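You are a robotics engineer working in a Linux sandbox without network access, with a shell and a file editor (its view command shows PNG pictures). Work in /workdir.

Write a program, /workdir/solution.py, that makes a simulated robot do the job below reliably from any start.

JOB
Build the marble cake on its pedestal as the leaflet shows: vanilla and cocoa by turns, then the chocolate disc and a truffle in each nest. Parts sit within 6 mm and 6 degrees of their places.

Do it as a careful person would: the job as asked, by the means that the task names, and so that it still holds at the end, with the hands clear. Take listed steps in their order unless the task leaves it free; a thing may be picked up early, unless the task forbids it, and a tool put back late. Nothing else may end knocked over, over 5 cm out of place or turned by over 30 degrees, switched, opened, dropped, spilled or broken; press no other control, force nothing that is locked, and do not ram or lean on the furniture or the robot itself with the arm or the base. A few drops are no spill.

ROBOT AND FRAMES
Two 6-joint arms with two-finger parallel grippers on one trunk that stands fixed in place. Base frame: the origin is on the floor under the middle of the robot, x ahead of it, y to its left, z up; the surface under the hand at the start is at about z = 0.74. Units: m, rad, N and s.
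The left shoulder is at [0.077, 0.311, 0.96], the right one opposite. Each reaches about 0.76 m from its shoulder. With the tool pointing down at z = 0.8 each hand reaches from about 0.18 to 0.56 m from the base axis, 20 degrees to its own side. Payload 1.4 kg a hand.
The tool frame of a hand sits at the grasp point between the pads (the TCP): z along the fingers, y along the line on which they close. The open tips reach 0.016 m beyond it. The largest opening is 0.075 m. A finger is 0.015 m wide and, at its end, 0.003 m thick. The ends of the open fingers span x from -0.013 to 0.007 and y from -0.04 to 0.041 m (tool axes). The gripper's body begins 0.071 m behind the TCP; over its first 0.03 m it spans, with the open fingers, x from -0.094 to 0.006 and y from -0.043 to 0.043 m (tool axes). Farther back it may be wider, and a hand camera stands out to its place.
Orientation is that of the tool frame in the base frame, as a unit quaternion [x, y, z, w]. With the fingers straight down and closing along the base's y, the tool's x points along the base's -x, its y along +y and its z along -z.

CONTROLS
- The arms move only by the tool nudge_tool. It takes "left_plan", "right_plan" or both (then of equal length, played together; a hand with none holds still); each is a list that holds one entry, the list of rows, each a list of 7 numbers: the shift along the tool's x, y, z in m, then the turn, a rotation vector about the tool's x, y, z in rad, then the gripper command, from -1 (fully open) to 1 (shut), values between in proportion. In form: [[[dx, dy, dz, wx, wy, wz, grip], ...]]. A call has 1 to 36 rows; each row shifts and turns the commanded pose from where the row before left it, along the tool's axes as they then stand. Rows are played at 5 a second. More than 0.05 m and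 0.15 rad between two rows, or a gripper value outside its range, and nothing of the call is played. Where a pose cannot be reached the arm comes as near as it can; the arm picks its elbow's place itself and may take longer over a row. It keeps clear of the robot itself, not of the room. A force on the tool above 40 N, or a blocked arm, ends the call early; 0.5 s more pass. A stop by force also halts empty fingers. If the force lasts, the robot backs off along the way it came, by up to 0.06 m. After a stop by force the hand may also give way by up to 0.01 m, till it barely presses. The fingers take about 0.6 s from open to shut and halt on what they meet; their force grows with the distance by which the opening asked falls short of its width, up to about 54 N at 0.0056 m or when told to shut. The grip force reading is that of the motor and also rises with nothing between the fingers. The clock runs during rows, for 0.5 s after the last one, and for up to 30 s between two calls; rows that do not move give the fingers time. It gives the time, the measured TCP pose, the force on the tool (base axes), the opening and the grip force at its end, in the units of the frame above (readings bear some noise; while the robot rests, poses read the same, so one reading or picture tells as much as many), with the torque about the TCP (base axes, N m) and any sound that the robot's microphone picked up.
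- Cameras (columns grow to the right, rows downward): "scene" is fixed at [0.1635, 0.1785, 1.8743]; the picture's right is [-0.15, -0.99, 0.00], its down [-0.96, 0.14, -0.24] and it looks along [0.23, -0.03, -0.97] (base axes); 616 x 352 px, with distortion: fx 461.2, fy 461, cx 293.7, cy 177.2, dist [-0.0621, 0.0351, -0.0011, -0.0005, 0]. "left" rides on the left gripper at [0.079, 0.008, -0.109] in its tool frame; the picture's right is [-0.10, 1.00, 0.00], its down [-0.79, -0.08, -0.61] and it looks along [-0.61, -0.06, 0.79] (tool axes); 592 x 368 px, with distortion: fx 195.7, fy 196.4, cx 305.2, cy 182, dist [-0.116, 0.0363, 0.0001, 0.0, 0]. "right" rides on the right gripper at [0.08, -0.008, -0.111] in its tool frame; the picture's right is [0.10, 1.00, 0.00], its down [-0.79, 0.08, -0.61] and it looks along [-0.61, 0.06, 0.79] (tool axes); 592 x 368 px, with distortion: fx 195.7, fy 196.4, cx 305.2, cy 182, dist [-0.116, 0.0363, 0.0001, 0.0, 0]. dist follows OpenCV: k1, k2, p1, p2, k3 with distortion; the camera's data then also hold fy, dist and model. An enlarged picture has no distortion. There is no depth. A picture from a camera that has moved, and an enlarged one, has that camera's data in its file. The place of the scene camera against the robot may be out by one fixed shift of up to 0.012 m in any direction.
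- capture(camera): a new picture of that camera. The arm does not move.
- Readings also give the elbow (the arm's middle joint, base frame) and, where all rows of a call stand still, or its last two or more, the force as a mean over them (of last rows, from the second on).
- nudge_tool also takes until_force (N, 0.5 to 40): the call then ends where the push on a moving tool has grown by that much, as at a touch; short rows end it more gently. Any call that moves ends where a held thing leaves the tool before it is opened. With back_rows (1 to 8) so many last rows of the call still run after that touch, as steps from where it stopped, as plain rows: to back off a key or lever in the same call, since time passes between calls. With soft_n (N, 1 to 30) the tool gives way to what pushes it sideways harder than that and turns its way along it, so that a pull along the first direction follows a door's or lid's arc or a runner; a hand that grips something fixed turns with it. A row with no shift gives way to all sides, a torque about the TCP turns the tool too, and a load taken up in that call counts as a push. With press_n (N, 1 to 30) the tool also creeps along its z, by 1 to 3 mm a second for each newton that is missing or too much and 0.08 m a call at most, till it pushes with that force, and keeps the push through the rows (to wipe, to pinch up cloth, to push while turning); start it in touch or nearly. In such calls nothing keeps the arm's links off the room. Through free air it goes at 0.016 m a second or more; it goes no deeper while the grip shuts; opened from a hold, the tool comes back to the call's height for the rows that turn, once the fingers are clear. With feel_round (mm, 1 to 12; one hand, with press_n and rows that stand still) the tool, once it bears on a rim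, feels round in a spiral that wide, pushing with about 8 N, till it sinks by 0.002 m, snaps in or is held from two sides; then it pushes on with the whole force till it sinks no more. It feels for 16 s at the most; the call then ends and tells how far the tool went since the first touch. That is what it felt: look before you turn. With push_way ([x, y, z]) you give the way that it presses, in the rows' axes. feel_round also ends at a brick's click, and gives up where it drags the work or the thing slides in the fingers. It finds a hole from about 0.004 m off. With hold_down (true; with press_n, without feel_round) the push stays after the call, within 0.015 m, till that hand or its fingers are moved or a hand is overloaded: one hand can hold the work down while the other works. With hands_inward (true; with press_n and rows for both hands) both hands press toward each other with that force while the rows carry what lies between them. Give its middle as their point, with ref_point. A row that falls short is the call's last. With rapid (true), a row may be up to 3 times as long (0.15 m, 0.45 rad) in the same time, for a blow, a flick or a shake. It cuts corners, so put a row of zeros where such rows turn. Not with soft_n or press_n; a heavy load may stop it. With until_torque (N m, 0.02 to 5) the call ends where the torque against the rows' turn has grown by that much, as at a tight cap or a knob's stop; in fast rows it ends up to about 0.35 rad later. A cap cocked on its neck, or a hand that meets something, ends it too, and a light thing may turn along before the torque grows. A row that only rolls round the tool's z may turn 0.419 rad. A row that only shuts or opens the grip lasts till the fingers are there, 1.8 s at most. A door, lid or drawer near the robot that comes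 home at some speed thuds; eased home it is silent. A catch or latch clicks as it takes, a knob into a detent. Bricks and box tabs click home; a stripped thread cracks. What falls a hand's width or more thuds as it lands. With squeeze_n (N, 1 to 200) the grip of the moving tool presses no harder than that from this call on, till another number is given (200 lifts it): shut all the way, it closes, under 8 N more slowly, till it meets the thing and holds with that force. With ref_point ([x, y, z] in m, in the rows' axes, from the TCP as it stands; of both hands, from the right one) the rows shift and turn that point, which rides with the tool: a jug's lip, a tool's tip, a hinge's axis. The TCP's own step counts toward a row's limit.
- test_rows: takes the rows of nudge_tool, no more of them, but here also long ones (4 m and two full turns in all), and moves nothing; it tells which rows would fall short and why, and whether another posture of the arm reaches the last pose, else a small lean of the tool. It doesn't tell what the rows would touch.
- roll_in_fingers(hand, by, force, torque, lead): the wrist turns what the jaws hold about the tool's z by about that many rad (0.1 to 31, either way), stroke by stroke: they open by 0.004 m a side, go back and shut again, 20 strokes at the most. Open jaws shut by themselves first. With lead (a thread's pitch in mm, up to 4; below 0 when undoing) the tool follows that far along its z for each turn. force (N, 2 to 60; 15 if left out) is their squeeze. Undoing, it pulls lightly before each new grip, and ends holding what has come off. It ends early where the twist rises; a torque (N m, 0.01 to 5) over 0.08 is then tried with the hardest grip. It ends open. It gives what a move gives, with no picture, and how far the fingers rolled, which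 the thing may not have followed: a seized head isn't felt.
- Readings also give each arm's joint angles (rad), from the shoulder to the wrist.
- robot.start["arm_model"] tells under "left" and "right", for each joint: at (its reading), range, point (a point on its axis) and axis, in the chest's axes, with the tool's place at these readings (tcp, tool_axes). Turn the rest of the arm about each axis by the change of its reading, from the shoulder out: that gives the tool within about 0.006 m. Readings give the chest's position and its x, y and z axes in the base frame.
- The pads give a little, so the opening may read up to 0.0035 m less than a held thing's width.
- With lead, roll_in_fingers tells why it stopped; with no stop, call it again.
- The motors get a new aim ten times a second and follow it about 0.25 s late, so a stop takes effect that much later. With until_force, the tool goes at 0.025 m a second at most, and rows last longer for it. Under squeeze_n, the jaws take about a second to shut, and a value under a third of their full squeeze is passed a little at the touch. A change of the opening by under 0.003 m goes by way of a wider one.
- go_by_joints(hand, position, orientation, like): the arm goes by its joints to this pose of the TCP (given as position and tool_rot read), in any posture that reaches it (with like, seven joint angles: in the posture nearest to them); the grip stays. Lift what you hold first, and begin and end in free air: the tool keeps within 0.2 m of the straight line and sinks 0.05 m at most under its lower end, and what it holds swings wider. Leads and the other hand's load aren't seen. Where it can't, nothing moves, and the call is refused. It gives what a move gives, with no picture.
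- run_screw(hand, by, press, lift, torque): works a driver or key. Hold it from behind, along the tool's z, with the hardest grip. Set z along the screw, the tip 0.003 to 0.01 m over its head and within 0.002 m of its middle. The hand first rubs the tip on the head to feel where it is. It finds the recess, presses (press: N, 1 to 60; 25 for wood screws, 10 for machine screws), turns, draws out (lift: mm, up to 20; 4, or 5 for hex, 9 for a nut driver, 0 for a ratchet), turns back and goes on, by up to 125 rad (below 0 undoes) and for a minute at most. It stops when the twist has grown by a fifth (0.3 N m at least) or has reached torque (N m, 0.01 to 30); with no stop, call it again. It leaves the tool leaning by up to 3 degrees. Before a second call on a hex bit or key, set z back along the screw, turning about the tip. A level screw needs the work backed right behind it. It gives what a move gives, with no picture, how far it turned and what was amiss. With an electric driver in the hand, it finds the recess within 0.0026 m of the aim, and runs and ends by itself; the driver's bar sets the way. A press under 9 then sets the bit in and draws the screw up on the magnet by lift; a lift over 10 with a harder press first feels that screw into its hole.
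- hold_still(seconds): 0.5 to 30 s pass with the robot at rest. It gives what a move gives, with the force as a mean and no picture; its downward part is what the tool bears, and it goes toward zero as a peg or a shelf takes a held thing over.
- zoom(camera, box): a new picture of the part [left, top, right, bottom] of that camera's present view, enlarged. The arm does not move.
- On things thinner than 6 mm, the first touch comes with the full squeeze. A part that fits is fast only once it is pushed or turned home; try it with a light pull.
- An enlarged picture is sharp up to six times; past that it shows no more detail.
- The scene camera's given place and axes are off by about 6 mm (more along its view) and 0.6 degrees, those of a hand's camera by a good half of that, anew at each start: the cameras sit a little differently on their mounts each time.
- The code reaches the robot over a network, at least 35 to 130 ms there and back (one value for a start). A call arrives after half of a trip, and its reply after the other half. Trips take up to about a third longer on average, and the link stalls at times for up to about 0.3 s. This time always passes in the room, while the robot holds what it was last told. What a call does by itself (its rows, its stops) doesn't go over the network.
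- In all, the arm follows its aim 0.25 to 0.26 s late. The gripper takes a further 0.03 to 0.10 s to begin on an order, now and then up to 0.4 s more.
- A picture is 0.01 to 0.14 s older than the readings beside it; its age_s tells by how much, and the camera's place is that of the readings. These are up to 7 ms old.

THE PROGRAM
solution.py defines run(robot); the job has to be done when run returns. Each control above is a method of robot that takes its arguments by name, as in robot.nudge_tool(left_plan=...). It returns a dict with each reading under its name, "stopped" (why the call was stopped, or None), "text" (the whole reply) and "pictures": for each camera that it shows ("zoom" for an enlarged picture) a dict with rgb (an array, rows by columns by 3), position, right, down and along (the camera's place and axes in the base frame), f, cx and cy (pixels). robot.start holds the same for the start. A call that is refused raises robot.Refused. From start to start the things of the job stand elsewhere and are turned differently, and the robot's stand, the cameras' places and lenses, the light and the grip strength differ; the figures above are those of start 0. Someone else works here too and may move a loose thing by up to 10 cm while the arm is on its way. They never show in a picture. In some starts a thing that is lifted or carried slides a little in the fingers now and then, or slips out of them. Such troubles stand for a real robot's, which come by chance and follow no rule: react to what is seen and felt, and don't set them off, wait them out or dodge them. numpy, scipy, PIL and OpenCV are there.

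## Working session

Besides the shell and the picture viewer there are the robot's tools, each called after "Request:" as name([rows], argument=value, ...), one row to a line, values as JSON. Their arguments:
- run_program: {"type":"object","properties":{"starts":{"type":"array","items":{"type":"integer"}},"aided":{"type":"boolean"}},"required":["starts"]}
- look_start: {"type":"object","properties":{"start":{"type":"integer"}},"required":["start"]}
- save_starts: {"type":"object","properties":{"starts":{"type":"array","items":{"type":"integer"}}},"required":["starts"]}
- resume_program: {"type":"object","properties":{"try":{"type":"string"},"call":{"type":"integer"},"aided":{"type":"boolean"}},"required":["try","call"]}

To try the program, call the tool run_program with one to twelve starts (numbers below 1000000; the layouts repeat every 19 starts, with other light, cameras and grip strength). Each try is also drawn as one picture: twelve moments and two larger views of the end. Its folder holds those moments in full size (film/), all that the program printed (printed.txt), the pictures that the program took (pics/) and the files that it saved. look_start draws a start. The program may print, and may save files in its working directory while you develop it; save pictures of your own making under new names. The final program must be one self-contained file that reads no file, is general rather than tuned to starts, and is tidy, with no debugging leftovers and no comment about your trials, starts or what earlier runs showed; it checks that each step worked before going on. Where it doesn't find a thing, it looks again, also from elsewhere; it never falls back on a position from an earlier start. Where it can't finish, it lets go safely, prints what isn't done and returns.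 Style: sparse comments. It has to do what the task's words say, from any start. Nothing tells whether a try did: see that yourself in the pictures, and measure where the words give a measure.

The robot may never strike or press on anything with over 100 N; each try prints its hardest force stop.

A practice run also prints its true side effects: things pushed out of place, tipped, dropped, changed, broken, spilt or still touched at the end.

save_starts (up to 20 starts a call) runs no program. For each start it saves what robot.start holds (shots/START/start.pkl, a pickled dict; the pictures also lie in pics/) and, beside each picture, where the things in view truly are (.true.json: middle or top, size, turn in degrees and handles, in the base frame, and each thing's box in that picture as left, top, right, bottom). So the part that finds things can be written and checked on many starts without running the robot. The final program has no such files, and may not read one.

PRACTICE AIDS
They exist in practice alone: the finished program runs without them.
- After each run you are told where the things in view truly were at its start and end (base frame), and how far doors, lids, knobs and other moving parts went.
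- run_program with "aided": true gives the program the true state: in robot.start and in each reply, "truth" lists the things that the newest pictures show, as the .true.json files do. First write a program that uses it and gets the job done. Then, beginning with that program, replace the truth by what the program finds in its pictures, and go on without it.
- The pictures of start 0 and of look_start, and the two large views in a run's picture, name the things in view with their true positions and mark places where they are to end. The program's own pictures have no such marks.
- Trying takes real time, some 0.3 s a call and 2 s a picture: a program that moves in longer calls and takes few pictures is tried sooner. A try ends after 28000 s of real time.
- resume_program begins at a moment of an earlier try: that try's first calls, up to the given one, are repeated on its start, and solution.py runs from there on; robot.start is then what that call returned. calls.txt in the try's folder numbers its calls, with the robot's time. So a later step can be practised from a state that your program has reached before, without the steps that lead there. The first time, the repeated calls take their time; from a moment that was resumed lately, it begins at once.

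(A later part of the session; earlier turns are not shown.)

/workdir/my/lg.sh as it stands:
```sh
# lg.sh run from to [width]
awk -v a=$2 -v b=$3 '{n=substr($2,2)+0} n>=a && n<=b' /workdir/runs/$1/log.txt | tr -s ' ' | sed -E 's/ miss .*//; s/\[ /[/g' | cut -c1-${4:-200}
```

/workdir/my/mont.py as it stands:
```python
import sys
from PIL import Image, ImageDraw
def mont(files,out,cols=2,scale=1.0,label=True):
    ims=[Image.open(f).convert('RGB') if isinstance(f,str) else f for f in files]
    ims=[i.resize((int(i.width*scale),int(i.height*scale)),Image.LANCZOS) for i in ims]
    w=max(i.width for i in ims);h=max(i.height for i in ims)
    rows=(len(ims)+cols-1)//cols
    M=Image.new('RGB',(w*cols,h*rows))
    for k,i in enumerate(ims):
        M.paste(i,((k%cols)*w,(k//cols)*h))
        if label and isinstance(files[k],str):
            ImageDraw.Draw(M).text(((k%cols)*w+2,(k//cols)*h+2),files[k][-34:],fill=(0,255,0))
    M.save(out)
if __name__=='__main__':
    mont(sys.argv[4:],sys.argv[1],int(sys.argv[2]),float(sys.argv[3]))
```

```bash
cd /workdir; cat src/5_job.py src/dev.py; cat solution.py
```

```text
# The job. Tolerances are for a twist: across twice, height, tilt twice, turn.

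SQUEEZE = 16
FINGER_ROOM, RELEASE_ROOM = 0.014, 0.009
AT_GRASP = np.array([0.0015, 0.0015, 0.0012, 0.035, 0.035, 0.06])
OVER_SEAT = np.array([0.001, 0.001, 0.002, 0.03, 0.03, 0.06])
AT_RELEASE = np.array([0.0011, 0.0011, 0.0013, 0.035, 0.035, 0.06])
# Places to look from: the hand, its swing and its distance from the shoulder.
LOOKOUTS = [("left", -0.6, 0.39), ("left", 0.0, 0.27), ("left", 0.5, 0.39),
            ("right", 0.6, 0.39), ("right", 0.3, 0.27), ("right", -0.05, 0.39),
            ("right", 0.25, 0.39), ("right", 0.75, 0.29), ("left", 0.7, 0.26), ("left", 0.9, 0.39),
            ("left", -0.1, 0.39), ("left", -0.7, 0.29), ("right", -0.3, 0.27), ("right", -0.45, 0.39)]
Grasp = namedtuple("Grasp", "cost tool anchor tilt")
COST = attrgetter("cost")


def pad_anchor(tilt, depth):
    """Middle of the pads at a depth above their lowest corner, with the tool tilted outward."""
    corner, edge, taper = np.array([0.0057, 0, 0.016]), 0.0136, 0.675
    above = depth - edge * np.sin(tilt)
    far = edge * np.cos(tilt) + above * np.tan(taper - tilt) if above > 0 else depth / np.tan(tilt)
    return corner + ry(tilt) @ [(depth * np.tan(tilt) - far) / 2, 0, -depth]


class Baker:
    def __init__(self, robot):
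        self.robot = robot
        self.left, self.right = Arm(robot, "left"), Arm(robot, "right")
        self.world = World([self.left, self.right])

    # Planning

    def pose_cost(self, arm, tool, hand, skip):
        q = arm.solve(tool)
        room = min(arm.chain.room(q), arm.chain.room(arm.solve(raised(tool, 0.04))))
        if room < 0.03 or q[2] > 2.5:
            return np.inf
        gaps = self.world.gaps(apply(tool, hand), skip)
        if gaps.min() < -0.002:
            return np.inf
        return 3 * np.sum(ramp(gaps, 0.012, 0) ** 2) + ramp(room, 0.3, 0) ** 2 + 0.3 * q[5] ** 2 + q[4] ** 2

    def best_turn(self, arm, part, hold, seat):
        """The cost and the turn about the seat's axis with which the part is best put there."""
        count = len(NESTS) if part.kind is DISC else 24
        hand = hand_points(part.kind.width + RELEASE_ROOM)
        turns = [pose(rz(k * 2 * np.pi / count)) for k in range(count)]
        costs = [self.pose_cost(arm, seat @ turn @ inv(hold), hand, part) for turn in turns]
        return min(costs), turns[np.argmin(costs)]

    def best_grasp(self, arm, part, seat, near=None):
        """The best way to take the part to that seat, preferring a tool pose like the one given."""
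        kind, best = part.kind, Grasp(np.inf, None, None, 0)
        opening = kind.width + FINGER_ROOM
        hand = hand_points(opening)
        swept = [(x, sign * y, 0.016) for x in (-0.008, -0.001, 0.006) for sign in (-1, 1)
                 for y in np.linspace(kind.width / 2, opening / 2 + 0.003, 4)]
        from_rim = self.world.rim_distances()
        x, y, _ = part.pose[:3, 3] - arm.chain.base

        def option(tilt, slant, side, roll):
            axes = leaning(part.pose[:3, 2]) @ rz(np.arctan2(y, x) + roll) @ rx(-slant * np.sign(roll)) @ ry(-tilt) @ DOWN
            pinch = apply(part.pose, UP * (kind.tips + kind.depth + slant * kind.radius)) + side * axes[:, 1]
            anchor = pad_anchor(tilt, kind.depth)
            tool = pose(axes, pinch - axes @ anchor)
            tips = apply(tool, swept)
            cells = np.clip((tips - GRID[0, 0])[:, :2] / CELL + 0.5, 0, np.array(from_rim.shape) - 1).astype(int)
            on_rim = ramp(from_rim[tuple(cells.T)], 0.006, 0) * ramp(tips[:, 2] - TABLE, 0.018, TRAY_RIM)
            cost = 8 * ((tilt - 0.1) ** 2 + slant ** 2) + on_rim.max() + 15 * on_rim.mean()
            cost += 0 if near is None else ramp(norm(twist(tool, near) / np.repeat([0.03, 0.3], 3)), 0, 1)
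            return Grasp(cost + self.pose_cost(arm, tool, hand, part), tool, anchor, tilt)

        for tilt, slant, side in itertools.product((0.1, 0.0, 0.2, 0.3, 0.4, 0.5, 0.6, 0.7, 0.8),
                                                   (0, 0.15, 0.3) if kind is TRUFFLE else (0,),
                                                   {-kind.off_axis, kind.off_axis}):
            if 8 * ((tilt - 0.1) ** 2 + slant ** 2) > best.cost:
                continue
            options = sorted((option(tilt, slant, side, roll) for roll in np.arange(-1.75, 1.8, 0.25)), key=COST)
            for grasp in options[:4 if kind is DISC else 1]:
                if grasp.cost < best.cost:
                    cost = grasp.cost + self.best_turn(arm, part, inv(grasp.tool) @ part.pose, seat)[0]
                    best = min(best, grasp._replace(cost=cost), key=COST)
        return best

    def free_spot(self, part):
        """A bare place on the table that both hands reach."""
        smooth = (self.world.ground < 0.2).astype(np.uint8)
        room = CELL * cv2.distanceTransform(np.pad(smooth, 1), cv2.DIST_L2, 3)[1:-1, 1:-1] - part.kind.radius
        cost = 20 * ramp(room, 0.012, -0.01)
        for thing in self.world.standing:
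            if thing is not part:
                gap = norm(GRID[..., :2] - thing.pose[:2, 3], axis=-1) - thing.kind.radius - part.kind.radius
                cost += 40 * ramp(gap, 0.03, 0) ** 2
        for arm in (self.left, self.right):
            cost += 300 * np.maximum(norm(GRID[..., :2] - arm.chain.base[:2], axis=-1) - 0.38, 0) ** 2
        cost += ramp(GRID[..., 0], 0.32, 0.2) * 3
        return pose(origin=GRID[np.unravel_index(cost.argmin(), cost.shape)] + 0.003 * UP)

    def seat(self, index):
        """Where the part with that number in the recipe belongs."""
        built, kind = self.world.built, RECIPE[index][0]
        if self.world.pedestal.pose is None:
            raise Setback("the pedestal is not where it was")
        if kind is TRUFFLE:
            disc = built[RECIPE.index((DISC, MARBLED))]
            nests = sorted(apply(disc.pose, NESTS), key=lambda nest: -nest[1])
            return pose(origin=nests[index - RECIPE.index((TRUFFLE, PINK))] + 0.005 * UP)
        if kind in (SMALL, CORE):
            return pose(origin=built[index - 1].pose[:3, 3])
        below = built[index - 3] if index else self.world.pedestal
        return pose(origin=[*self.world.pedestal.pose[:2, 3], below.pose[2, 3] + below.kind.height])

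    # Moves

    def travel(self, arm, goal):
        """Swings the hand to the goal, as high as it must to pass over everything."""
        points = hand_points(max(arm.gap, arm.opening))
        if arm.held:
            kind = arm.held.kind
            rims = [rz(a)[0] * r for a in np.arange(24) * np.pi / 12 for r in np.linspace(kind.hole, kind.radius, 4)]
            points = np.vstack([points, apply(arm.hold, rims)])
        first, last = arm.links, arm.solve(goal)
        count = int(max(abs(last - first).max() / 0.1, norm(twist(goal, arm.tool)[:3]) / 0.025)) + 2
        way = [arm.tool_at(first + (last - first) * share) for share in np.linspace(0, 1, count)]
        lifts = np.zeros(count)
        for i in range(1, count - 1):
            lifts[i] = max(TABLE + TRAY_RIM + 0.012 - apply(way[i], points)[:, 2].min(), 0)
            while lifts[i] < 0.25 and self.world.gaps(apply(raised(way[i], lifts[i]), points)).min() < 0.016:
                lifts[i] += 0.005
        rows_apart = np.maximum(abs(np.arange(count) - np.arange(count)[:, None]) - 1, 0)
        lifts = np.max(lifts - 0.02 * rows_apart, 1)
        way = ([raised(way[0], lift) for lift in np.arange(0.015, lifts[0], 0.015)]
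               + [raised(tool, lift) for tool, lift in zip(way, lifts)][int(lifts[0] == 0):]
               + [raised(way[-1], lift) for lift in np.arange(0, lifts[-1], 0.015)[::-1]])
        arm.drive([arm.solve(tool) for tool in way])

    def overlook(self, arm, swing, out):
        axes = rz(swing)
        place = [*(arm.chain.base + out * axes[:, 0])[:2], TABLE + 0.2]
        self.travel(arm, pose(axes @ ry(0.39 - out) @ DOWN, place))

    def make_way(self, for_arm):
        other, swing = (self.right, -0.2) if for_arm is self.left else (self.left, 0.2)
        if other.q[0] / swing < -0.5:
            self.overlook(other, swing, 0.3)

    def search(self, wanted):
        """Looks where the wanted things were last seen, then all over the table, until they are found."""
        lookouts = []
        for thing in wanted:
            if thing.pose is None and thing.last_pose is not None:
                arm = self.left if thing.last_pose[1, 3] > -0.03 else self.right
                x, y, _ = thing.last_pose[:3, 3] - arm.chain.base
                lookouts.append((arm.side, np.arctan2(y, x), np.clip(np.hypot(x, y) - 0.02, 0.26, 0.39)))
        for side, swing, out in lookouts + LOOKOUTS:
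            if all(thing.pose is not None for thing in wanted):
                break
            arm = getattr(self, side)
            self.make_way(arm)
            self.overlook(arm, swing, out)
            self.world.look(arm, WIDE)

    def pick(self, arm, part, seat):
        kind, world = part.kind, self.world
        self.make_way(arm)
        arm.gap = kind.width + FINGER_ROOM
        grasp = None
        for attempt in range(5):
            if part.pose is None:
                raise Setback(f"the {part} is not where it was")
            grasp = self.best_grasp(arm, part, seat, grasp and grasp.tool)
            if grasp.tool is None:
                raise Setback(f"the {arm.side} hand has no way to take the {part}")
            hover = raised(grasp.tool, kind.top - kind.tips + 0.022)
            if attempt and arm.within(np.eye(4), hover, np.repeat([0.012, 0.12], 3)):
                break
            self.travel(arm, hover)
            world.look(arm, WIDE)
        else:
            raise Setback(f"the hand did not get over the {part}")
        pads = pose(origin=grasp.anchor)
        on_part = inv(part.pose) @ grasp.tool @ pads
        arm.settle(pads, raised(part.pose @ on_part, kind.top - kind.tips + 0.005), 2 * AT_GRASP, 4)
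        world.look(arm, WIDE if kind.radius > 0.03 else CLOSE)
        if part.pose is None or apart(part.pose @ on_part, arm.tool @ pads) > 0.005:
            raise Setback(f"the {part} is not where it was")
        arm.settle(pads, raised(part.pose @ on_part, 0.002), AT_GRASP, 1)
        arm.settle(pads, part.pose @ on_part, AT_GRASP, 7)
        if not arm.within(pads, part.pose @ on_part, 2.5 * AT_GRASP):
            raise Setback(f"the fingers did not get round the {part}")
        arm.set_gap(0, squeeze_n=SQUEEZE)
        if not -0.005 < arm.opening - kind.width < 0.0015:
            raise Setback(f"the fingers missed the {part} or took more than it")
        arm.held, arm.hold = part, inv(arm.tool) @ part.pose
        arm.hold[1, 3] -= (arm.hold @ on_part)[1, 3]
        lever = carried(arm.hold[:3, 3] - grasp.anchor)
        arm.hold_cov = lever @ np.diag(np.square([0.001, 0.0007, 0.0007, 0.025, 0.02, 0.04])) @ lever.T
        lifted = raised(arm.tool, 0.025)
        arm.glide(lifted)
        self.check_hold(arm)

    def check_hold(self, arm):
        part = arm.held
        if abs(arm.opening - part.kind.width) > 0.005:
            raise Setback(f"the {part} has slipped from the fingers")
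        self.world.look(arm, CLOSE if part.kind is TRUFFLE else WIDE)

    def place(self, arm, seat, rim):
        """Lowers the held part into seat(), past a rim of that height, and lets go."""
        part, world = arm.held, self.world
        nested = world.built[len(world.built) // 3 * 3:] if rim else []

        def release_height():
            tips = apply(inv(arm.hold), hand_points(arm.opening))[:, 2].min()
            return max(rim + 0.0028 - tips, 0.0013)

        def goal(height):
            return raised(seat() @ turn, height)

        cost, turn = self.best_turn(arm, part, arm.hold, raised(seat(), release_height()))
        if cost == np.inf:
            raise Setback(f"the {arm.side} hand has no way to put down the {part}")
        self.travel(arm, goal(rim + 0.02) @ inv(arm.hold))
        self.check_hold(arm)
        for _ in range(4):
            arm.settle(arm.hold, goal(rim + 0.0035), OVER_SEAT, 6 if rim else 1)
            self.check_hold(arm)
            if arm.within(arm.hold, goal(rim + 0.0035), OVER_SEAT * (1.3 if rim else 3)):
                break
        else:
            raise Setback(f"the {part} did not come to rest over its place")
        end = goal(release_height())
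        if rim > 0.01:
            arm.settle(arm.hold, goal(rim - 0.008), OVER_SEAT, 1)
            if (arm.tool @ arm.hold)[2, 3] > goal(rim - 0.003)[2, 3]:
                raise Setback(f"the {part} caught on the rim")
            end[:2, 3] = world.pedestal.pose[:2, 3]  # draws a layer that lies off centre back to the middle
        arm.settle(arm.hold, end, AT_RELEASE, 6)
        world.doubt(nested)
        self.check_hold(arm)
        if not arm.within(arm.hold, end, 3 * AT_RELEASE):
            raise Setback(f"the {part} did not go into its place")
        arm.set_gap(part.kind.width + RELEASE_ROOM)
        arm.held = None
        world.put(part, pose(goal(0)[:3, :3], [*part.pose[:2, 3], goal(0)[2, 3]]), spread(0.002, 0.001, 0.02, 0.05))
        world.doubt(nested)
        arm.glide(raised(arm.tool, part.kind.top - part.kind.tips + 0.02))
        world.look(arm, WIDE)

    def recover(self):
        """Frees the hands after a setback."""
        for arm in (self.left, self.right):
            if arm.gap == 0:
                arm.play([arm.aim] * 2)
            if arm.held and abs(arm.opening - arm.held.kind.width) > 0.005:
                arm.held.pose = arm.tool @ arm.hold
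                arm.held.forget()
                arm.held = None
            if arm.gap == 0 and not arm.held:
                arm.set_gap(arm.opening + RELEASE_ROOM)
            if arm.tool[2, 3] < TABLE + 0.17:
                arm.glide(raised(arm.tool, 0.04))
            if not arm.aim_known:
                arm.take_aim()

    def put_aside(self, arm):
        spot = self.free_spot(arm.held)
        self.make_way(arm)
        self.place(arm, lambda: spot, 0)

    def fetch(self, index):
        """Gets the part for that step of the recipe into the left hand."""
        world, kind = self.world, RECIPE[index][0]
        choices = [part for part in world.known if (part.kind, part.colour) == RECIPE[index] and part not in world.built]
        if not choices:
            raise Setback("it was not found")
        part = min(choices, key=lambda thing: norm(thing.pose[:2, 3] - self.left.chain.base[:2]))
        seat = raised(self.seat(index), max(kind.rim - kind.tips + 0.003, 0))
        grasp = self.best_grasp(self.left, part, seat)
        if part.pose[1, 3] < 0.1 and (grasp.tool is None or grasp.tilt > 0.35):
            spot = self.free_spot(part)
            if self.best_grasp(self.right, part, spot).cost < grasp.cost:
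                self.pick(self.right, part, spot)
                self.put_aside(self.right)
        self.pick(self.left, part, seat)

    def add(self, index):
        world = self.world
        if self.right.held:
            self.put_aside(self.right)
        self.search(world.things)
        if not self.left.held:
            self.fetch(index)
        part = self.left.held
        self.place(self.left, lambda: self.seat(index), part.kind.rim)
        if part.pose is None or norm(twist(part.pose, self.seat(index))[:3]) > 0.004:
            raise Setback(f"the {part} does not sit in its place")
        world.built.append(part)

    def build(self):
        for arm in (self.right, self.left):
            arm.take_aim()
            arm.calibrate()
        setbacks = 0
        while len(self.world.built) < len(RECIPE):
            try:
                if setbacks:
                    self.recover()
                self.add(len(self.world.built))
                setbacks = 0
            except Setback:
                setbacks += 1
                if setbacks == 4:
                    raise
        self.overlook(self.left, 0.2, 0.3)


def run(robot):
    Baker(robot).build()


# ---- development logging (not part of the final program) ----
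import os, time, pickle, traceback
np.set_printoptions(precision=1, suppress=True, linewidth=200)
cv2.setNumThreads(1)
class Dev: t=0; n=0; f=None; notes=[]; pic=None; depth=0; truth=None
def log(*a):
    Dev.f.write(f'{Dev.t:6.1f} #{Dev.n:<4d}'+'  '*Dev.depth+' '.join(map(str,a))+'\n'); Dev.f.flush()
def short(t): return {'pedestal':'P','large ring':'L','small ring':'s','core':'c','disc':'D','truffle':'t'}[t.kind.name]+{VANILLA:'v',COCOA:'c'}.get(t.colour,'')+str((t.slot.start-54)//6)
class Proxy:
    def __init__(s,r): s._r=r; s.start=r.start; s.Refused=r.Refused
    def __reduce__(s): return (dict,())
    def __getattr__(s,k):
        if k.startswith('_'): raise AttributeError(k)
        def call(**kw):
            try: r=getattr(s._r,k)(**kw)
            except Exception as e: log('REFUSED',k,e); raise
            Dev.n+=1; Dev.t=r.get('time',Dev.t)
            if k=='zoom': Dev.pic=r['pictures']['zoom']; Dev.truth=r.get('truth')
            else:
                Dev.r=r
                ex=[l for l in r['text'].split('\n') if not l.startswith(('time','left_','right_','chest')) and 'joints allow' not in l]
                if ex or r['stopped']: log('TEXT',r['stopped'],ex)
            return r
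        return call
def wrap(cls,name,before=None,after=None,indent=False):
    f=getattr(cls,name)
    def g(*a,**k):
        c=before(*a,**k) if before else None
        Dev.depth+=indent
        try: r=f(*a,**k)
        except Setback as e:
            if not hasattr(e,'seen'): e.seen=1; log('SETBACK',e)
            raise
        finally: Dev.depth-=indent
        if after: after(r,c,*a,**k)
        return r
    setattr(cls,name,g)
def overlay(W,view,rgb,k=1.5):
    im=cv2.resize((255*(rgb/255)**.7).astype(np.uint8),None,fx=k,fy=k,interpolation=cv2.INTER_CUBIC)
    for t in W.known:
        o=view.outline(t,t.pose,W.known)
        if len(o.points)<2: continue
        r,px,ok=view.edges(o,.002)
        for p,g in zip(view.project(o.points),ok&(abs(r)<1.2*px+4e-4)): cv2.circle(im,tuple(np.round((p+.5)*k-.5).astype(int)),1,(0,255,0) if g else (255,0,255),-1)
    return im
def install():
    def look0(W,arm,box): Dev.notes=[]; Dev.hidden=None; return pickle.dumps(W),arm.errors.copy(),arm.hold,time.process_time(),set(W.known)
    def look1(view,c,W,arm,box):
        e=arm.error_model(arm.q)[1]@(arm.errors-c[1]); cpu=time.process_time()-c[3]
        ch=['+'+short(t)+str(1e3*t.pose[:3,3]) for t in W.known if t not in c[4]]+['LOST '+short(t) for t in c[4] if t.pose is None]
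        log('look',arm.side[0],'W' if box is WIDE else 'C','%.1fs'%cpu,1e3*e,*(['hold',1e3*twist(arm.hold,c[2])] if arm.held else []),*Dev.notes,*ch)
        pickle.dump((c[0],arm.side,box is WIDE,Dev.pic,Dev.truth),open(f'look/{Dev.n:03d}.pkl','wb'))
    wrap(World,'look',look0,look1)
    wrap(World,'measure',None,lambda m,c,W,arm,view,t,ex: m.count and Dev.notes.append(f'{short(t)}{"" if ex is STILL else "*"}:{m.share:.2f}/{merit(m):.2f}/{m.count}'.replace('0.','.')))
    def held0(W,arm,view):
        f=view.fit
        def fit(*a):
            m=f(*a); Dev.notes.append(f'H:{m.share:.2f}/{merit(m):.2f}/{m.count}'.replace('0.','.')); return m
        view.fit=fit
    wrap(World,'follow_held',held0,lambda r,c,W,arm,view: delattr(view,'fit'))
    wrap(Arm,'calibrate',None,lambda r,c,a: log('mount',a.side,1e3*twist(inv(a.given_mount)@a.mount,np.eye(4)),'white',a.white))
    def drive0(a,w): Dev.d=(a.links,w[-1],a.lead); return dict(side=a.side,q=a.q,lead=a.lead,slack=a.slack.copy(),links=a.links,w=np.array(w),held=a.held and a.held.kind.name)
    wrap(Arm,'drive',drive0,lambda r,c,a,w: pickle.dump(dict(c,q1=a.q,lead1=a.lead,links1=a.links,r={k:v for k,v in Dev.r.items() if k!='truth'},n=Dev.n),open('drive.pkl','ab')))
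    wrap(Arm,'adjust',lambda a,p,g,t: twist(a.tool@p,g),lambda r,c,a,p,g,t: log('adj',1e3*c,'->',1e3*twist(a.tool@p,g),'want',np.round(1e3*(Dev.d[1]-Dev.d[0])),'miss',1e3*(a.links-Dev.d[1]),'lead',np.round(1e3*Dev.d[2]),np.round(1e3*a.lead)))
    wrap(Arm,'glide',None,lambda r,c,a,T,*k: log('glide',1e3*twist(a.tool,T),'open',a.opening))
    wrap(Arm,'set_gap',None,lambda r,c,a,g,**k: log('gap',round(g,4),a.opening,Dev.r[a.side+'_grip_force']))
    wrap(Baker,'travel',None,lambda r,c,B,a,T: log('travel',a.side[0],1e3*T[:3,3],'err',1e3*twist(a.tool,T),'q',np.round(a.q,2).tolist(),'open',a.opening))
    wrap(Baker,'best_grasp',lambda *a: time.process_time(),lambda g,c,B,a,p,s,*k: log('grasp',a.side[0],short(p),round(g.cost,2),g.tilt,'%.1fs'%(time.process_time()-c)))
    wrap(Baker,'pick',lambda B,a,p,s: log('PICK',a.side,short(p),1e3*p.pose[:3,3],round(1e3*lean(p.pose))),indent=True)
    wrap(Baker,'place',lambda B,a,s,*k: (log('PLACE',a.side,1e3*s()[:3,3]),a.held)[1],lambda r,p,B,a,s,*k: log('PLACED',short(p),None if p.pose is None else (1e3*(p.pose-s())[:3,3],round(1e3*lean(p.pose)))),indent=True)
real_run=run
def run(robot):
    os.makedirs('look',exist_ok=True); Dev.f=open('log.txt','w'); install()
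    try: real_run(Proxy(robot))
    except Exception: log(traceback.format_exc()); print(traceback.format_exc()[-80:])
    log('END cpu',time.process_time())
import os, sys
os.environ['OPENBLAS_NUM_THREADS']='1'
sys.path.insert(0,'/workdir')
from cakedev import run
```

```bash
cd /workdir; cat my/ed.py my/show.py my/held.py my/evalheld.py; sh my/lg.sh 009_start39 480 540 200
```

```text
import re
def sub(f,old,new):
    f='/workdir/src/'+f; s=open(f).read(); assert s.count(old)==1,(f,s.count(old),old[:70]); open(f,'w').write(s.replace(old,new))
def method(f,name,new):
    f='/workdir/src/'+f; s=open(f).read()
    m=list(re.finditer(r'^    def %s\(.*?\n(?=\n    (?:def |@|# )|\n\n\S|\n*\Z)'%name,s,re.S|re.M)); assert len(m)==1,(name,len(m))
    open(f,'w').write(s[:m[0].start()]+new.strip('\n')+'\n'+s[m[0].end():])
import sys,pickle; sys.path[:0]=['/workdir','/workdir/my']
import cakedev as C
from cakedev import *
from mont import *
class Fake:
    def zoom(s,camera,box): return {'pictures':{'zoom':s.pic}}
def load(run,n):
    w,side,wide,pic,truth=pickle.load(open(f'/workdir/runs/{run}/look/{int(n):03d}.pkl','rb')); W=pickle.loads(w)
    for t in W.things: t.kind={k.name:k for k in (PEDESTAL,LARGE,SMALL,CORE,DISC,TRUFFLE)}[t.kind.name]
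    arm=W.arms[side=='right']; arm.robot=Fake(); arm.robot.pic=pic
    return W,arm,WIDE if wide else CLOSE,pic,truth
def replay(run,n,k=1.5,verbose=True):
    W,arm,box,pic,truth=load(run,n); W.map_ground=lambda v:None; f=W.measure; notes=[]
    def m(arm,view,t,ex):
        r=f(arm,view,t,ex)
        if r.count: notes.append(f'{short(t)}{"" if ex is STILL else "*"}:{r.share:.2f}/{merit(r):.2f}/{r.count}')
        return r
    W.measure=m; view=W.look(arm,box)
    if verbose: print(run,n,*notes)
    im=overlay(W,view,pic['rgb'],k); cv2.putText(im,f'{run} {n}',(5,15),0,.5,(255,255,0))
    return Image.fromarray(im)
if __name__=='__main__':
    out=[]; run=None; items=[]
    for a in sys.argv[1:]:
        if '_' in a: run=a
        else: items.append((run,a))
    mont([replay(r,n,1.5 if len(items)<=4 else 1) for r,n in items],'/workdir/my/a.png',min(len(items),2 if len(items)<=4 else 3))
import sys; sys.path[:0]=['/workdir/my']
from show import *
out=[]
for a in sys.argv[1:]:
    if '_' in a: run=a; continue
    W,arm,box,pic,truth=load(run,a); W.map_ground=lambda v:None; h0=arm.hold.copy(); v=W.look(arm,box); p=arm.held
    k=2 if box is CLOSE else 1.5
    raw=cv2.resize((255*(pic['rgb']/255)**.7).astype(np.uint8),None,fx=k,fy=k,interpolation=cv2.INTER_CUBIC)
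    for h,col in ((h0,(0,255,255)),(arm.hold,(0,255,0))):
        o=v.outline(p,arm.tool@h,W.known)
        for q in v.project(o.points): cv2.circle(raw,tuple(np.round((q+.5)*k-.5).astype(int)),1,col,-1)
    x,y=np.round(v.project(apply(p.pose,UP*p.kind.height/2))*k).astype(int); x=np.clip(x-190,0,raw.shape[1]-380); y=np.clip(y-190,0,raw.shape[0]-380)
    im=raw[y:y+380,x:x+380].copy(); t=min(truth,key=lambda t:norm(t['centre']-apply(p.pose,UP*p.kind.top/2)))
    cv2.putText(im,f'{run[4:]} {a} true {t["tilt"]} est {np.degrees(lean(p.pose)):.0f}',(5,15),0,.5,(255,255,0)); out.append(Image.fromarray(im))
mont(out,'/workdir/my/a.png',4)
import sys,re,glob; sys.path[:0]=['/workdir/my']
from show import *
from multiprocessing import Pool
def one(run):
    rows=[]; hold=None
    for l in open(f'/workdir/runs/{run}/log.txt'):
        m=re.search(r'PICK (\w)\w+ (\w+)',l)
        if m: who=m[2]; hold=None
        m=re.search(r'#(\d+).*hold \[',l)
        if m and who[0] in sys.argv[1]:
            W,arm,box,pic,truth=load(run,m[1]); W.map_ground=lambda v:None; W.discover=lambda *a:None; W.follow=lambda *a:None
            if hold is not None: arm.hold,arm.hold_cov=hold
            notes=[]; f=View.fit
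            def fit(*a): r=f(*a); notes.append(f'{r.share:.2f}/{merit(r):.2f}/{r.count}'); return r
            View.fit=fit; W.look(arm,box); View.fit=f; hold=arm.hold,arm.hold_cov; p=arm.held; c=apply(p.pose,UP*p.kind.top/2)
            if not truth: continue
            t=min(truth,key=lambda t:norm(t['centre']-c)); rows.append((run,m[1],arm.side[0]+who,1e3*(c-t['centre']),np.degrees(lean(p.pose))-t['tilt'],notes,c))
    off=[np.median([o[3] for o in rows if norm(o[6][:2]-r[6][:2])<.12],0) for r in rows]
    return [(*r[:3],r[3]-o,*r[4:]) for r,o in zip(rows,off) if r[4]>-80]
if __name__=='__main__':
    runs=[r.split('/')[-1] for p in sys.argv[2:] for r in sorted(glob.glob(f'/workdir/runs/{p}*'))]
    R=sum(Pool(2).map(one,runs),[]); E=np.array([[*r[3],r[4]] for r in R])
    print(len(R),'mean',E.mean(0),'std',E.std(0),'p99',np.percentile(abs(E),99,axis=0),'second',sum(len(r[5])>1 for r in R))
    for r in sorted(R,key=lambda r:-(norm(r[3])+abs(r[4])/3))[:8]: print(*r[:4],round(r[4],1),*r[5])
    print('poor:',*[f'{r[0]} {r[1]} {r[5]}' for r in sorted(R,key=lambda r:max(r[5]))[:6]],sep='\n  ')
 657.2 #480 adj [-0.2 -1.7 0.6 -105.9 15.8 -5.8] -> [1.3 -0.8 0.3 8.2 -0.3 -20.7] want [-23. -62. 124. -155. 54. 0.]
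 657.2 #481 look r C 0.1s [0. -0. -0. 0. 0. 0.] hold [-3.1 1. 10.1 -18.4 190.5 1.9] H:.62/.62/50 H:.75/.72/61
 657.2 #481 SETBACK the truffle (pink) did not come to rest over its place
 660.3 #483 glide [-0.4 -1.9 -0.8 0.6 2. 1.7] open 0.0197
 660.3 #483 PLACE right [324. 0. 743.]
 662.3 #484 travel r [314. -13.1 795.5] err [-1.8 -1.2 0.1 -5.3 2.3 -0.2] q [0.89, 0.4, 1.96, -2.9, -0.02, 0.22] open 0.0197
 662.3 #485 look r C 0.1s [0. -0.1 -0.2 -0.9 0.2 -0.5] hold [-3.6 1. 8.3 -9.9 75.6 -21.5] H:.42/.42/62 H:.56/.54/66 P0:.59/.59/63 P0*:.57/.57/61 Lv4:.92/.91/24
 664.0 #486 adj [1.9 5.2 11.3 -73.8 34.5 14.6] -> [-0.7 -1.7 1.4 -8.3 -13.4 -22.6] want [0. -5. 133. -205. -15. -33.]
 664.0 #487 look r C 0.1s [0. -0.1 -0.1 -0.4 0. -0.4] hold [-3. 0.6 7.3 -7.4 56.6 -6.6] H:.48/.47/73 H:.69/.67/74 P0:.51/.51/59 P0*:.53/.53/57 Lv4:.92/.91/24
 665.6 #488 adj [3.6 4. -2.2 -55.7 13.5 -22.6] -> [0.1 0.5 1. -9.1 -15. -30.8] want [0. -30. 84. -105. 0. -9.]
 665.6 #489 look r C 0.1s [-0.3 0. -0.3 -1.2 0.4 1.3] hold [-0.9 -0. 1.5 -0.4 -0.1 1. ] H:.70/.70/74 H:.72/.72/75 P0:.48/.48/62 P0*:.51/.51/61 Lv4:1.00/.99/32
 666.7 #490 adj [1.2 2.2 2.9 -8.3 -17.4 -30.4] -> [1.1 -1.6 0.8 0.1 7.9 5.7] want [-34. 0. 0. 12. 68. 43.]
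 667.7 #491 adj [1.1 -1.6 0.8 0.1 7.9 5.7] -> [-1. -0.6 0.4 5.1 15.4 15.4] want [0. 0. 0. 0. 10. 7.]
 667.7 #492 look r C 0.1s [0. -0. 0. 0.2 -0.1 -0.1] hold [-0.3 0. 0.8 -1.5 3. 2.2] H:.72/.72/76 H:.71/.71/76 P0:.44/.44/78 P0*:.45/.45/75 Lc3:.83/.83/12 Lv4:1.00/1.00/28
 669.2 #493 gap 0.03 0.0298 0.1
 671.0 #494 glide [-0.1 -1.3 0.8 6.8 -2.1 0.1] open 0.0298
 671.0 #495 look r W 0.1s [-0.3 0.4 0.6 0.1 0. -1.1] P0:.58/.57/66 P0*:.54/.53/67 Lc3:.95/.95/39 Lv4:1.00/1.00/35 t13:.99/.97/84
 671.0 #495 PLACED t13 (array([1.1, -2.2, -0.8]), 3)
 671.0 #495 grasp l t13 1.8 0.1 0.9s
 671.0 #495 PICK left t13 [325.1 -2.2 742.2] 3
 676.1 #496 travel r [354.1 -359.5 940. ] err [-2.5 -4.4 -4.4 -1.8 12.4 -9.4] q [-0.2, 0.39, 1.31, -1.61, -0.01, -0.02] open 0.0298
 676.1 #496 grasp l t13 1.8 0.1 0.9s
 681.2 #497 travel l [322.6 -0.5 803. ] err [-0. -3.9 3.3 -0.8 -2.9 -3.8] q [-0.87, 0.72, 1.28, -2.12, 0.11, 0.24] open 0.0353
 681.2 #498 look l W 0.1s [0.3 0.4 0.6 -0. -0.3 0. ] t13:.41/.40/76 t13*:.46/.46/76 t13:.51/.51/76 LOST t13
 681.2 #498 SETBACK the truffle (pink) is not where it was
 683.4 #499 glide [0.6 0.8 -2. 6. 2.5 2.6] open 0.0353
 685.4 #500 travel l [311.9 12.8 940. ] err [1.8 -2.4 -0.3 -1.9 -2.2 6.1] q [-0.88, 0.64, 0.88, -1.54, 0.07, 0.01] open 0.0353
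 685.4 #501 look l W 0.2s [0.3 -0. 0.1 0.1 -0.8 -0.9] P0:.83/.82/52 Lv2:.93/.93/15 Lc3:1.00/1.00/25 Lv4:1.00/1.00/33 t13:.69/.69/72
 687.4 #502 travel l [382. 79.9 940. ] err [-0.3 1.5 -0.6 2.2 5.9 1.2] q [-0.62, 0.66, 0.86, -1.53, 0.07, -0.0] open 0.0353
 687.4 #503 look l W 0.2s [-0. -0.3 -0.1 -0.6 -0.1 -0.3] P0:.92/.92/74 D1:.87/.87/186 Lv2:.90/.90/41 Lc3:.88/.88/43 Lv4:.93/.93/46 t11:.95/.95/38 t15:1.00/1.00/18 t13:.79/.79/76 +t13[323.4 -7.1 743.1]
 687.4 #503 grasp l t13 1.86 0.1 0.9s
 687.4 #503 PICK left t13 [323.4 -7.1 743.1] 0
 687.4 #503 grasp l t13 1.86 0.1 0.9s
 691.9 #504 travel l [320.5 -6. 803.9] err [0.6 0.4 -2. 4.3 8.9 -2. ] q [-0.86, 0.73, 1.29, -2.12, 0.12, 0.47] open 0.0353
 691.9 #505 look l W 0.1s [-0.2 -0.2 -0.2 -0.1 0.2 0.3] t13:.57/.55/76 t13*:.61/.60/76
 691.9 #505 grasp l t13 1.93 0.1 0.8s
 694.5 #506 adj [0.4 -2.5 12.8 4.1 7. -4.4] -> [0.4 -1.1 0.8 7.8 -4.2 -2.3] want [0. 9. 40. -57. 7. 0.]
 694.5 #507 look l C 0.1s [0.1 0. 0.1 0.1 -0. -0.1] t13:.54/.54/76 t13*:.59/.59/76
 696.6 #508 adj [0.6 -1.6 21.4 7.5 -2.4 -2.9] -> [1. -0.1 1.2 -0.6 -9.9 -6.8] want [0. 33. 37. -75. 0. -7.]
 697.6 #509 adj [1. -0.1 3.2 -0.6 -9.9 -6.8] -> [-0.9 0.7 0.5 8.1 -2.5 6.5] want [0. 13. -9. 7. 0. 15.]
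 699.6 #510 gap 0 0.0226 13.9
 699.6 #510 SETBACK the fingers missed the truffle (pink) or took more than it
 701.9 #512 gap 0.0316 0.0315 0.1
 703.9 #513 glide [0.5 0.2 1.2 4.3 -0.3 2.5] open 0.0315
 703.9 #513 grasp l t13 1.85 0.1 0.9s
 703.9 #513 PICK left t13 [323.6 -5. 744.7] 0
 703.9 #513 grasp l t13 1.85 0.1 0.9s
 706.7 #514 travel l [320.7 -3.9 805.5] err [0.9 -1.8 2.2 1. -5.3 0.4] q [-0.85, 0.71, 1.3, -2.12, 0.12, 0.47] open 0.0352
 706.7 #515 look l W 0.1s [-0.1 0. -0.1 -0. 0.2 0.1] P0:.43/.43/14 Lv4:1.00/.99/13 t13:.50/.49/76 t13*:.58/.58/76
 706.7 #515 grasp l t13 1.86 0.1 0.7s
 709.5 #516 adj [0.7 -1.8 18.8 0.7 -3.3 -1.3] -> [0.1 -1.2 1.5 -2.1 -4.6 -9.1] want [0. 29. 33. -60. 0. -9.]
 709.5 #517 look l C 0.1s [-0.1 0. -0.2 0.2 -0. 0.1] t13:.60/.59/80 t13*:.61/.61/80
 711.6 #518 adj [-0.1 -1.4 20.9 1.1 -3.5 -9.3] -> [-0.6 -0.4 -0.4 7.3 -8. -1.7] want [0. 39. 25. -62. 7. 7.]
 712.6 #519 adj [-0.6 -0.4 1.6 7.3 -8. -1.7] -> [-0. -0.7 1.6 6.1 -10.8 -8.3] want [0. 0. 0. 0. 0. -7.]
 713.6 #520 adj [-0. -0.7 1.6 6.1 -10.8 -8.3] -> [-0. -0.6 1.6 6.2 -10.9 -7.9] want [0. 0. 0. 0. 0. -7.]
 714.6 #521 adj [-0. -0.6 1.6 6.2 -10.9 -7.9] -> [0.5 0. 1.6 6.5 -8.9 -17.4] want [0. 0. 0. 0. 0. -7.]
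 715.6 #522 adj [0.5 0. 1.6 6.5 -8.9 -17.4] -> [-0.5 -0.9 1.4 4.8 -8.1 -0.1] want [0. 0. 0. 0. 0. 12.]
 717.8 #523 gap 0 0.0224 14.1
 719.3 #524 glide [1.1 1.7 -0.2 0.3 0.8 -1.9] open 0.0224
 719.3 #525 look l C 0.1s [0. 0. 0. 0. -0. 0.] hold [0. 0. 0. 0. 0. 0.] H:.40/.40/40 H:.35/.34/37
 719.3 #525 PLACE left [445.6 171.4 867.9]
 722.7 #526 travel l [443.5 173.9 916. ] err [1.4 1.9 0.5 0.5 -1.1 -1.5] q [-0.37, 0.59, 1.06, -1.76, 0.03, -0.53] open 0.0224
 722.7 #527 look l C 0.1s [-0.4 -0.8 0. -0.9 0.2 -0.9] hold [0. 0. 0. 0. 0. 0.] H:.45/.45/40 H:.38/.36/37 P0:1.00/.99/12 D1:.92/.90/130 t11:.95/.95/58 t12:.92/.92/49 t15:.98/.98/46
 724.6 #528 adj [1.5 0.7 17.1 1.2 -2.4 -3.4] -> [-1.4 0.4 -1.7 -2.2 1.7 26. ] want [0. 6. 59. -65. 0. 27.]
 725.6 #529 adj [-1.4 0.4 -1.7 -2.2 1.7 26. ] -> [-1.5 0.9 7.8 -14.5 -16.8 -6.7] want [0. -6. 0. 0. -7. -37.]
 727.0 #530 adj [-1.5 0.9 7.8 -14.5 -16.8 -6.7] -> [-2.5 -0.4 0.5 -8.7 3.5 -0.4] want [0. 34. -21. 7. 0. 7.]
 728.0 #531 adj [-2.5 -0.4 0.5 -8.7 3.5 -0.4] -> [-0.6 0.2 0.5 -4.4 -1.8 2.6] want [0. 0. 0. -8. 7. 0.]
 728.0 #532 look l C 0.1s [0.5 0.4 0.1 0.1 -0.5 0.3] hold [0.9 -0.2 0.3 0.3 -0.2 -0. ] H:.46/.46/41 H:.32/.31/34 P0:.94/.94/18 D1:.88/.88/128 Lv4:1.00/1.00/12 t11:.95/.95/62 t12:1.00/1.00/23 t15:1.00/
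 729.6 #533 adj [-0.5 1.2 7.4 -0.4 -1.9 2.2] -> [0.1 0.8 1.3 -1. -1.7 21.8] want [0. 12. 11. -21. 0. 19.]
 729.6 #534 look l C 0.1s [0.3 0.4 -0. 0.1 -0.3 -0.2] hold [0. -0.1 -0. 0.6 0.6 -0.1] H:.49/.49/41 H:.48/.48/42 P0:.95/.95/19 D1:.85/.84/119 Lv4:1.00/1.00/12 t11:.97/.97/62 t12:1.00/1.00/19 t15:.97/.9
 731.0 #535 gap 0.03 0.0301 0.0
 732.7 #536 glide [-1.8 -0.2 -0.5 1.8 -1.6 -2.6] open 0.0301
 732.7 #537 look l W 0.1s [-0.2 0.9 -0.2 0.4 0.6 0.7] P0:.98/.98/58 D1:.87/.84/200 Lv2:.89/.89/19 Lc3:.90/.90/30 Lv4:.91/.91/34 t11:.96/.96/57 t12:.93/.93/71 t13:.53/.52/68 t13*:.45/.44/76 t15:.98/.98
 732.7 #537 PLACED t13 (array([1.4, -0.4, 0.4]), 2)
 732.7 #537 grasp l t14 inf 0 0.5s
 732.7 #537 grasp r t14 0.32 0.3 0.4s
 732.7 #537 PICK right t14 [566.2 -179.5 743.3] 0
 736.7 #538 travel l [354.1 359.7 940. ] err [-0.3 -0.8 4.5 3.8 1.4 -4.7] q [0.17, 0.35, 1.33, -1.6, 0.09, 0.0] open 0.0301
 736.7 #538 grasp r t14 0.32 0.3 0.4s
 740.7 #539 travel r [562.6 -180.4 804.6] err [-0.3 5.8 -1.1 4.3 -1. 0.1] q [0.25, 1.03, 0.74, -2.08, -0.0, -0.03] open 0.0343
 740.7 #540 look r W 0.0s [0. -0.9 -0.4 -0.8 0.3 -0.1] t14:1.00/.98/80
 740.7 #540 grasp r t14 0.33 0.3 0.4s
```

```bash
cd /workdir; sh my/lg.sh 009_start39 462 481 220; python my/show.py 009_start39 495 498 507 537 008_start23 548 559; python my/held.py 009_start39 472 474 476 479 481 485 487 492; cp my/a.png my/b.png; python my/show.py 009_start39 495 498 507 537 >/dev/null
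```

```text
 636.6 #462 travel r [563. -125.6 806. ] err [-1.1 4.7 0.4 3.3 3. 9.1] q [0.39, 1.04, 0.71, -2.1, 0.0, 0.46] open 0.0347
 636.6 #463 look r W 0.1s [-0. -0.3 -0.2 -0.3 0.1 -0.1] t13:1.00/1.00/80 t14:1.00/1.00/76
 636.6 #463 grasp r t13 0.6 0.3 0.5s
 639.0 #464 adj [-0.3 3.9 18.1 5.1 0.5 9.2] -> [1.8 2.3 3.6 -5.1 -12.6 0.3] want [0. 22. 33. -51. -21. -7.]
 640.0 #465 adj [1.8 2.3 3.6 -5.1 -12.6 0.3] -> [1.4 2.3 1.9 14.6 4.2 -1.5] want [-11. 6. -4. 7. 26. 0.]
 640.0 #466 look r C 0.0s [-0. 0.5 0.3 -0.1 0.1 0. ] t13:1.00/.99/80 t14:1.00/.99/44
 642.1 #467 adj [1.5 2.5 23. 15.5 3.5 -0.2] -> [1.5 1. 1.9 7.1 -5.3 4.9] want [0. 23. 49. -71. -8. 7.]
 643.1 #468 adj [1.5 1. 3.9 7.1 -5.3 4.9] -> [1.2 0.2 -0. 3.7 -1.9 3.5] want [0. 6. 4. -7. 0. 0.]
 645.3 #469 gap 0 0.0199 12.8
 646.9 #470 glide [-3.1 -1.2 -5.8 -1.1 3.7 -3. ] open 0.0197
 646.9 #471 look r C 0.0s [-0. 0.3 0.1 -0.1 0.1 0.1] hold [1.1 -0.5 0.7 5. -2.2 -6.3] H:.94/.92/48 t14:1.00/.98/56
 646.9 #471 PLACE right [324. 0. 743.]
 650.3 #472 travel r [321.4 0.4 787.1] err [0.2 -0.1 0.8 -1.4 1.5 4.2] q [0.92, 0.58, 1.64, -2.56, -0.08, 0.2] open 0.0197
 650.3 #473 look r C 0.1s [0.1 -0.5 -0.1 0. 0. 0. ] hold [-0.1 -0.1 -0.1 2.4 1. -2.6] H:.58/.58/48 H:.56/.54/50
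 652.2 #474 adj [0.9 -0.5 17.8 -1.6 -2.7 6.2] -> [-1.7 -1.5 -1.8 -4.8 6.7 -12.9] want [0. 44. 13. -55. 0. -21.]
 652.2 #475 look r C 0.1s [0. -0. -0. 0. 0. 0.] hold [-3.9 0.3 7.7 -13.7 -188.9 7.2] H:.58/.58/48 H:.82/.80/51
 654.2 #476 adj [2. 3.3 -7.4 169.4 -67.1 11.8] -> [-0.4 -3.4 -1.4 3.6 3.8 18.1] want [24. 110. -244. 308. -52. 0.]
 654.2 #477 look r C 0.1s [0. -0. -0. 0. 0. 0.] hold [2.1 -0.3 -5.3 13.5 107.3 -6.1] H:.60/.60/48 H:.76/.75/49
 655.7 #478 adj [-1.8 -6.1 3.9 -101.2 39. 6.1] -> [-0.8 -1. 1. -8.1 -11.1 2.6] want [0. -58. 125. -171. 11. -7.]
 655.7 #479 look r C 0.1s [0. -0. -0. 0. 0. 0.] hold [0.6 -0. 0.6 18.8 101.9 -11.3] H:.78/.77/49 H:.78/.78/50
 657.2 #480 adj [-0.2 -1.7 0.6 -105.9 15.8 -5.8] -> [1.3 -0.8 0.3 8.2 -0.3 -20.7] want [-23. -62. 124. -155. 54. 0.]
 657.2 #481 look r C 0.1s [0. -0. -0. 0. 0. 0.] hold [-3.1 1. 10.1 -18.4 190.5 1.9] H:.62/.62/50 H:.75/.72/61
 657.2 #481 SETBACK the truffle (pink) did not come to rest over its place
009_start39 495 P0:0.58/0.57/66 P0*:0.54/0.53/67 Lc3:0.95/0.95/39 Lv4:1.00/1.00/35 t13:0.99/0.97/84
009_start39 498 t13:0.49/0.48/76 t13*:0.46/0.46/76
009_start39 507 t13:0.51/0.51/76 t13*:0.61/0.60/76
009_start39 537 P0:0.98/0.98/58 D1:0.88/0.85/200 Lv2:0.89/0.89/19 Lc3:0.90/0.90/30 Lv4:0.91/0.91/34 t11:0.86/0.86/57 t12:0.83/0.83/71 t13:0.47/0.46/68 t13*:0.42/0.42/76 t15:0.86/0.86/59Traceback (most recent call last):
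  File "/workdir/my/show.py", line 27, in <module>
    mont([replay(r,n,1.5 if len(items)<=4 else 1) for r,n in items],'/workdir/my/a.png',min(len(items),2 if len(items)<=4 else 3))
          ~~~~~~^^^^^^^^^^^^^^^^^^^^^^^^^^^^^^^^^
  File "/workdir/my/show.py", line 13, in replay
    W,arm,box,pic,truth=load(run,n); W.map_ground=lambda v:None; f=W.measure; notes=[]
                        ~~~~^^^^^^^
  File "/workdir/my/show.py", line 8, in load
    w,side,wide,pic,truth=pickle.load(open(f'/workdir/runs/{run}/look/{int(n):03d}.pkl','rb')); W=pickle.loads(w)
                                      ~~~~^^^^^^^^^^^^^^^^^^^^^^^^^^^^^^^^^^^^^^^^^^^^^^^^^^^
FileNotFoundError: [Errno 2] No such file or directory: '/workdir/runs/008_start23/look/548.pkl'
Traceback (most recent call last):
  File "/workdir/my/held.py", line 6, in <module>
    W,arm,box,pic,truth=load(run,a); W.map_ground=lambda v:None; h0=arm.hold.copy(); v=W.look(arm,box); p=arm.held
                        ~~~~^^^^^^^
  File "/workdir/my/show.py", line 8, in load
    w,side,wide,pic,truth=pickle.load(open(f'/workdir/runs/{run}/look/{int(n):03d}.pkl','rb')); W=pickle.loads(w)
                                      ~~~~^^^^^^^^^^^^^^^^^^^^^^^^^^^^^^^^^^^^^^^^^^^^^^^^^^^
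FileNotFoundError: [Errno 2] No such file or directory: '/workdir/runs/009_start39/look/472.pkl'
```

```bash
cd /workdir; python my/held.py 009_start39 471 473 475 477 481 485 492 527; cp my/a.png my/b.png; python my/show.py 009_start39 495 498 507 537 >/dev/null
```

```text
(no output)
```

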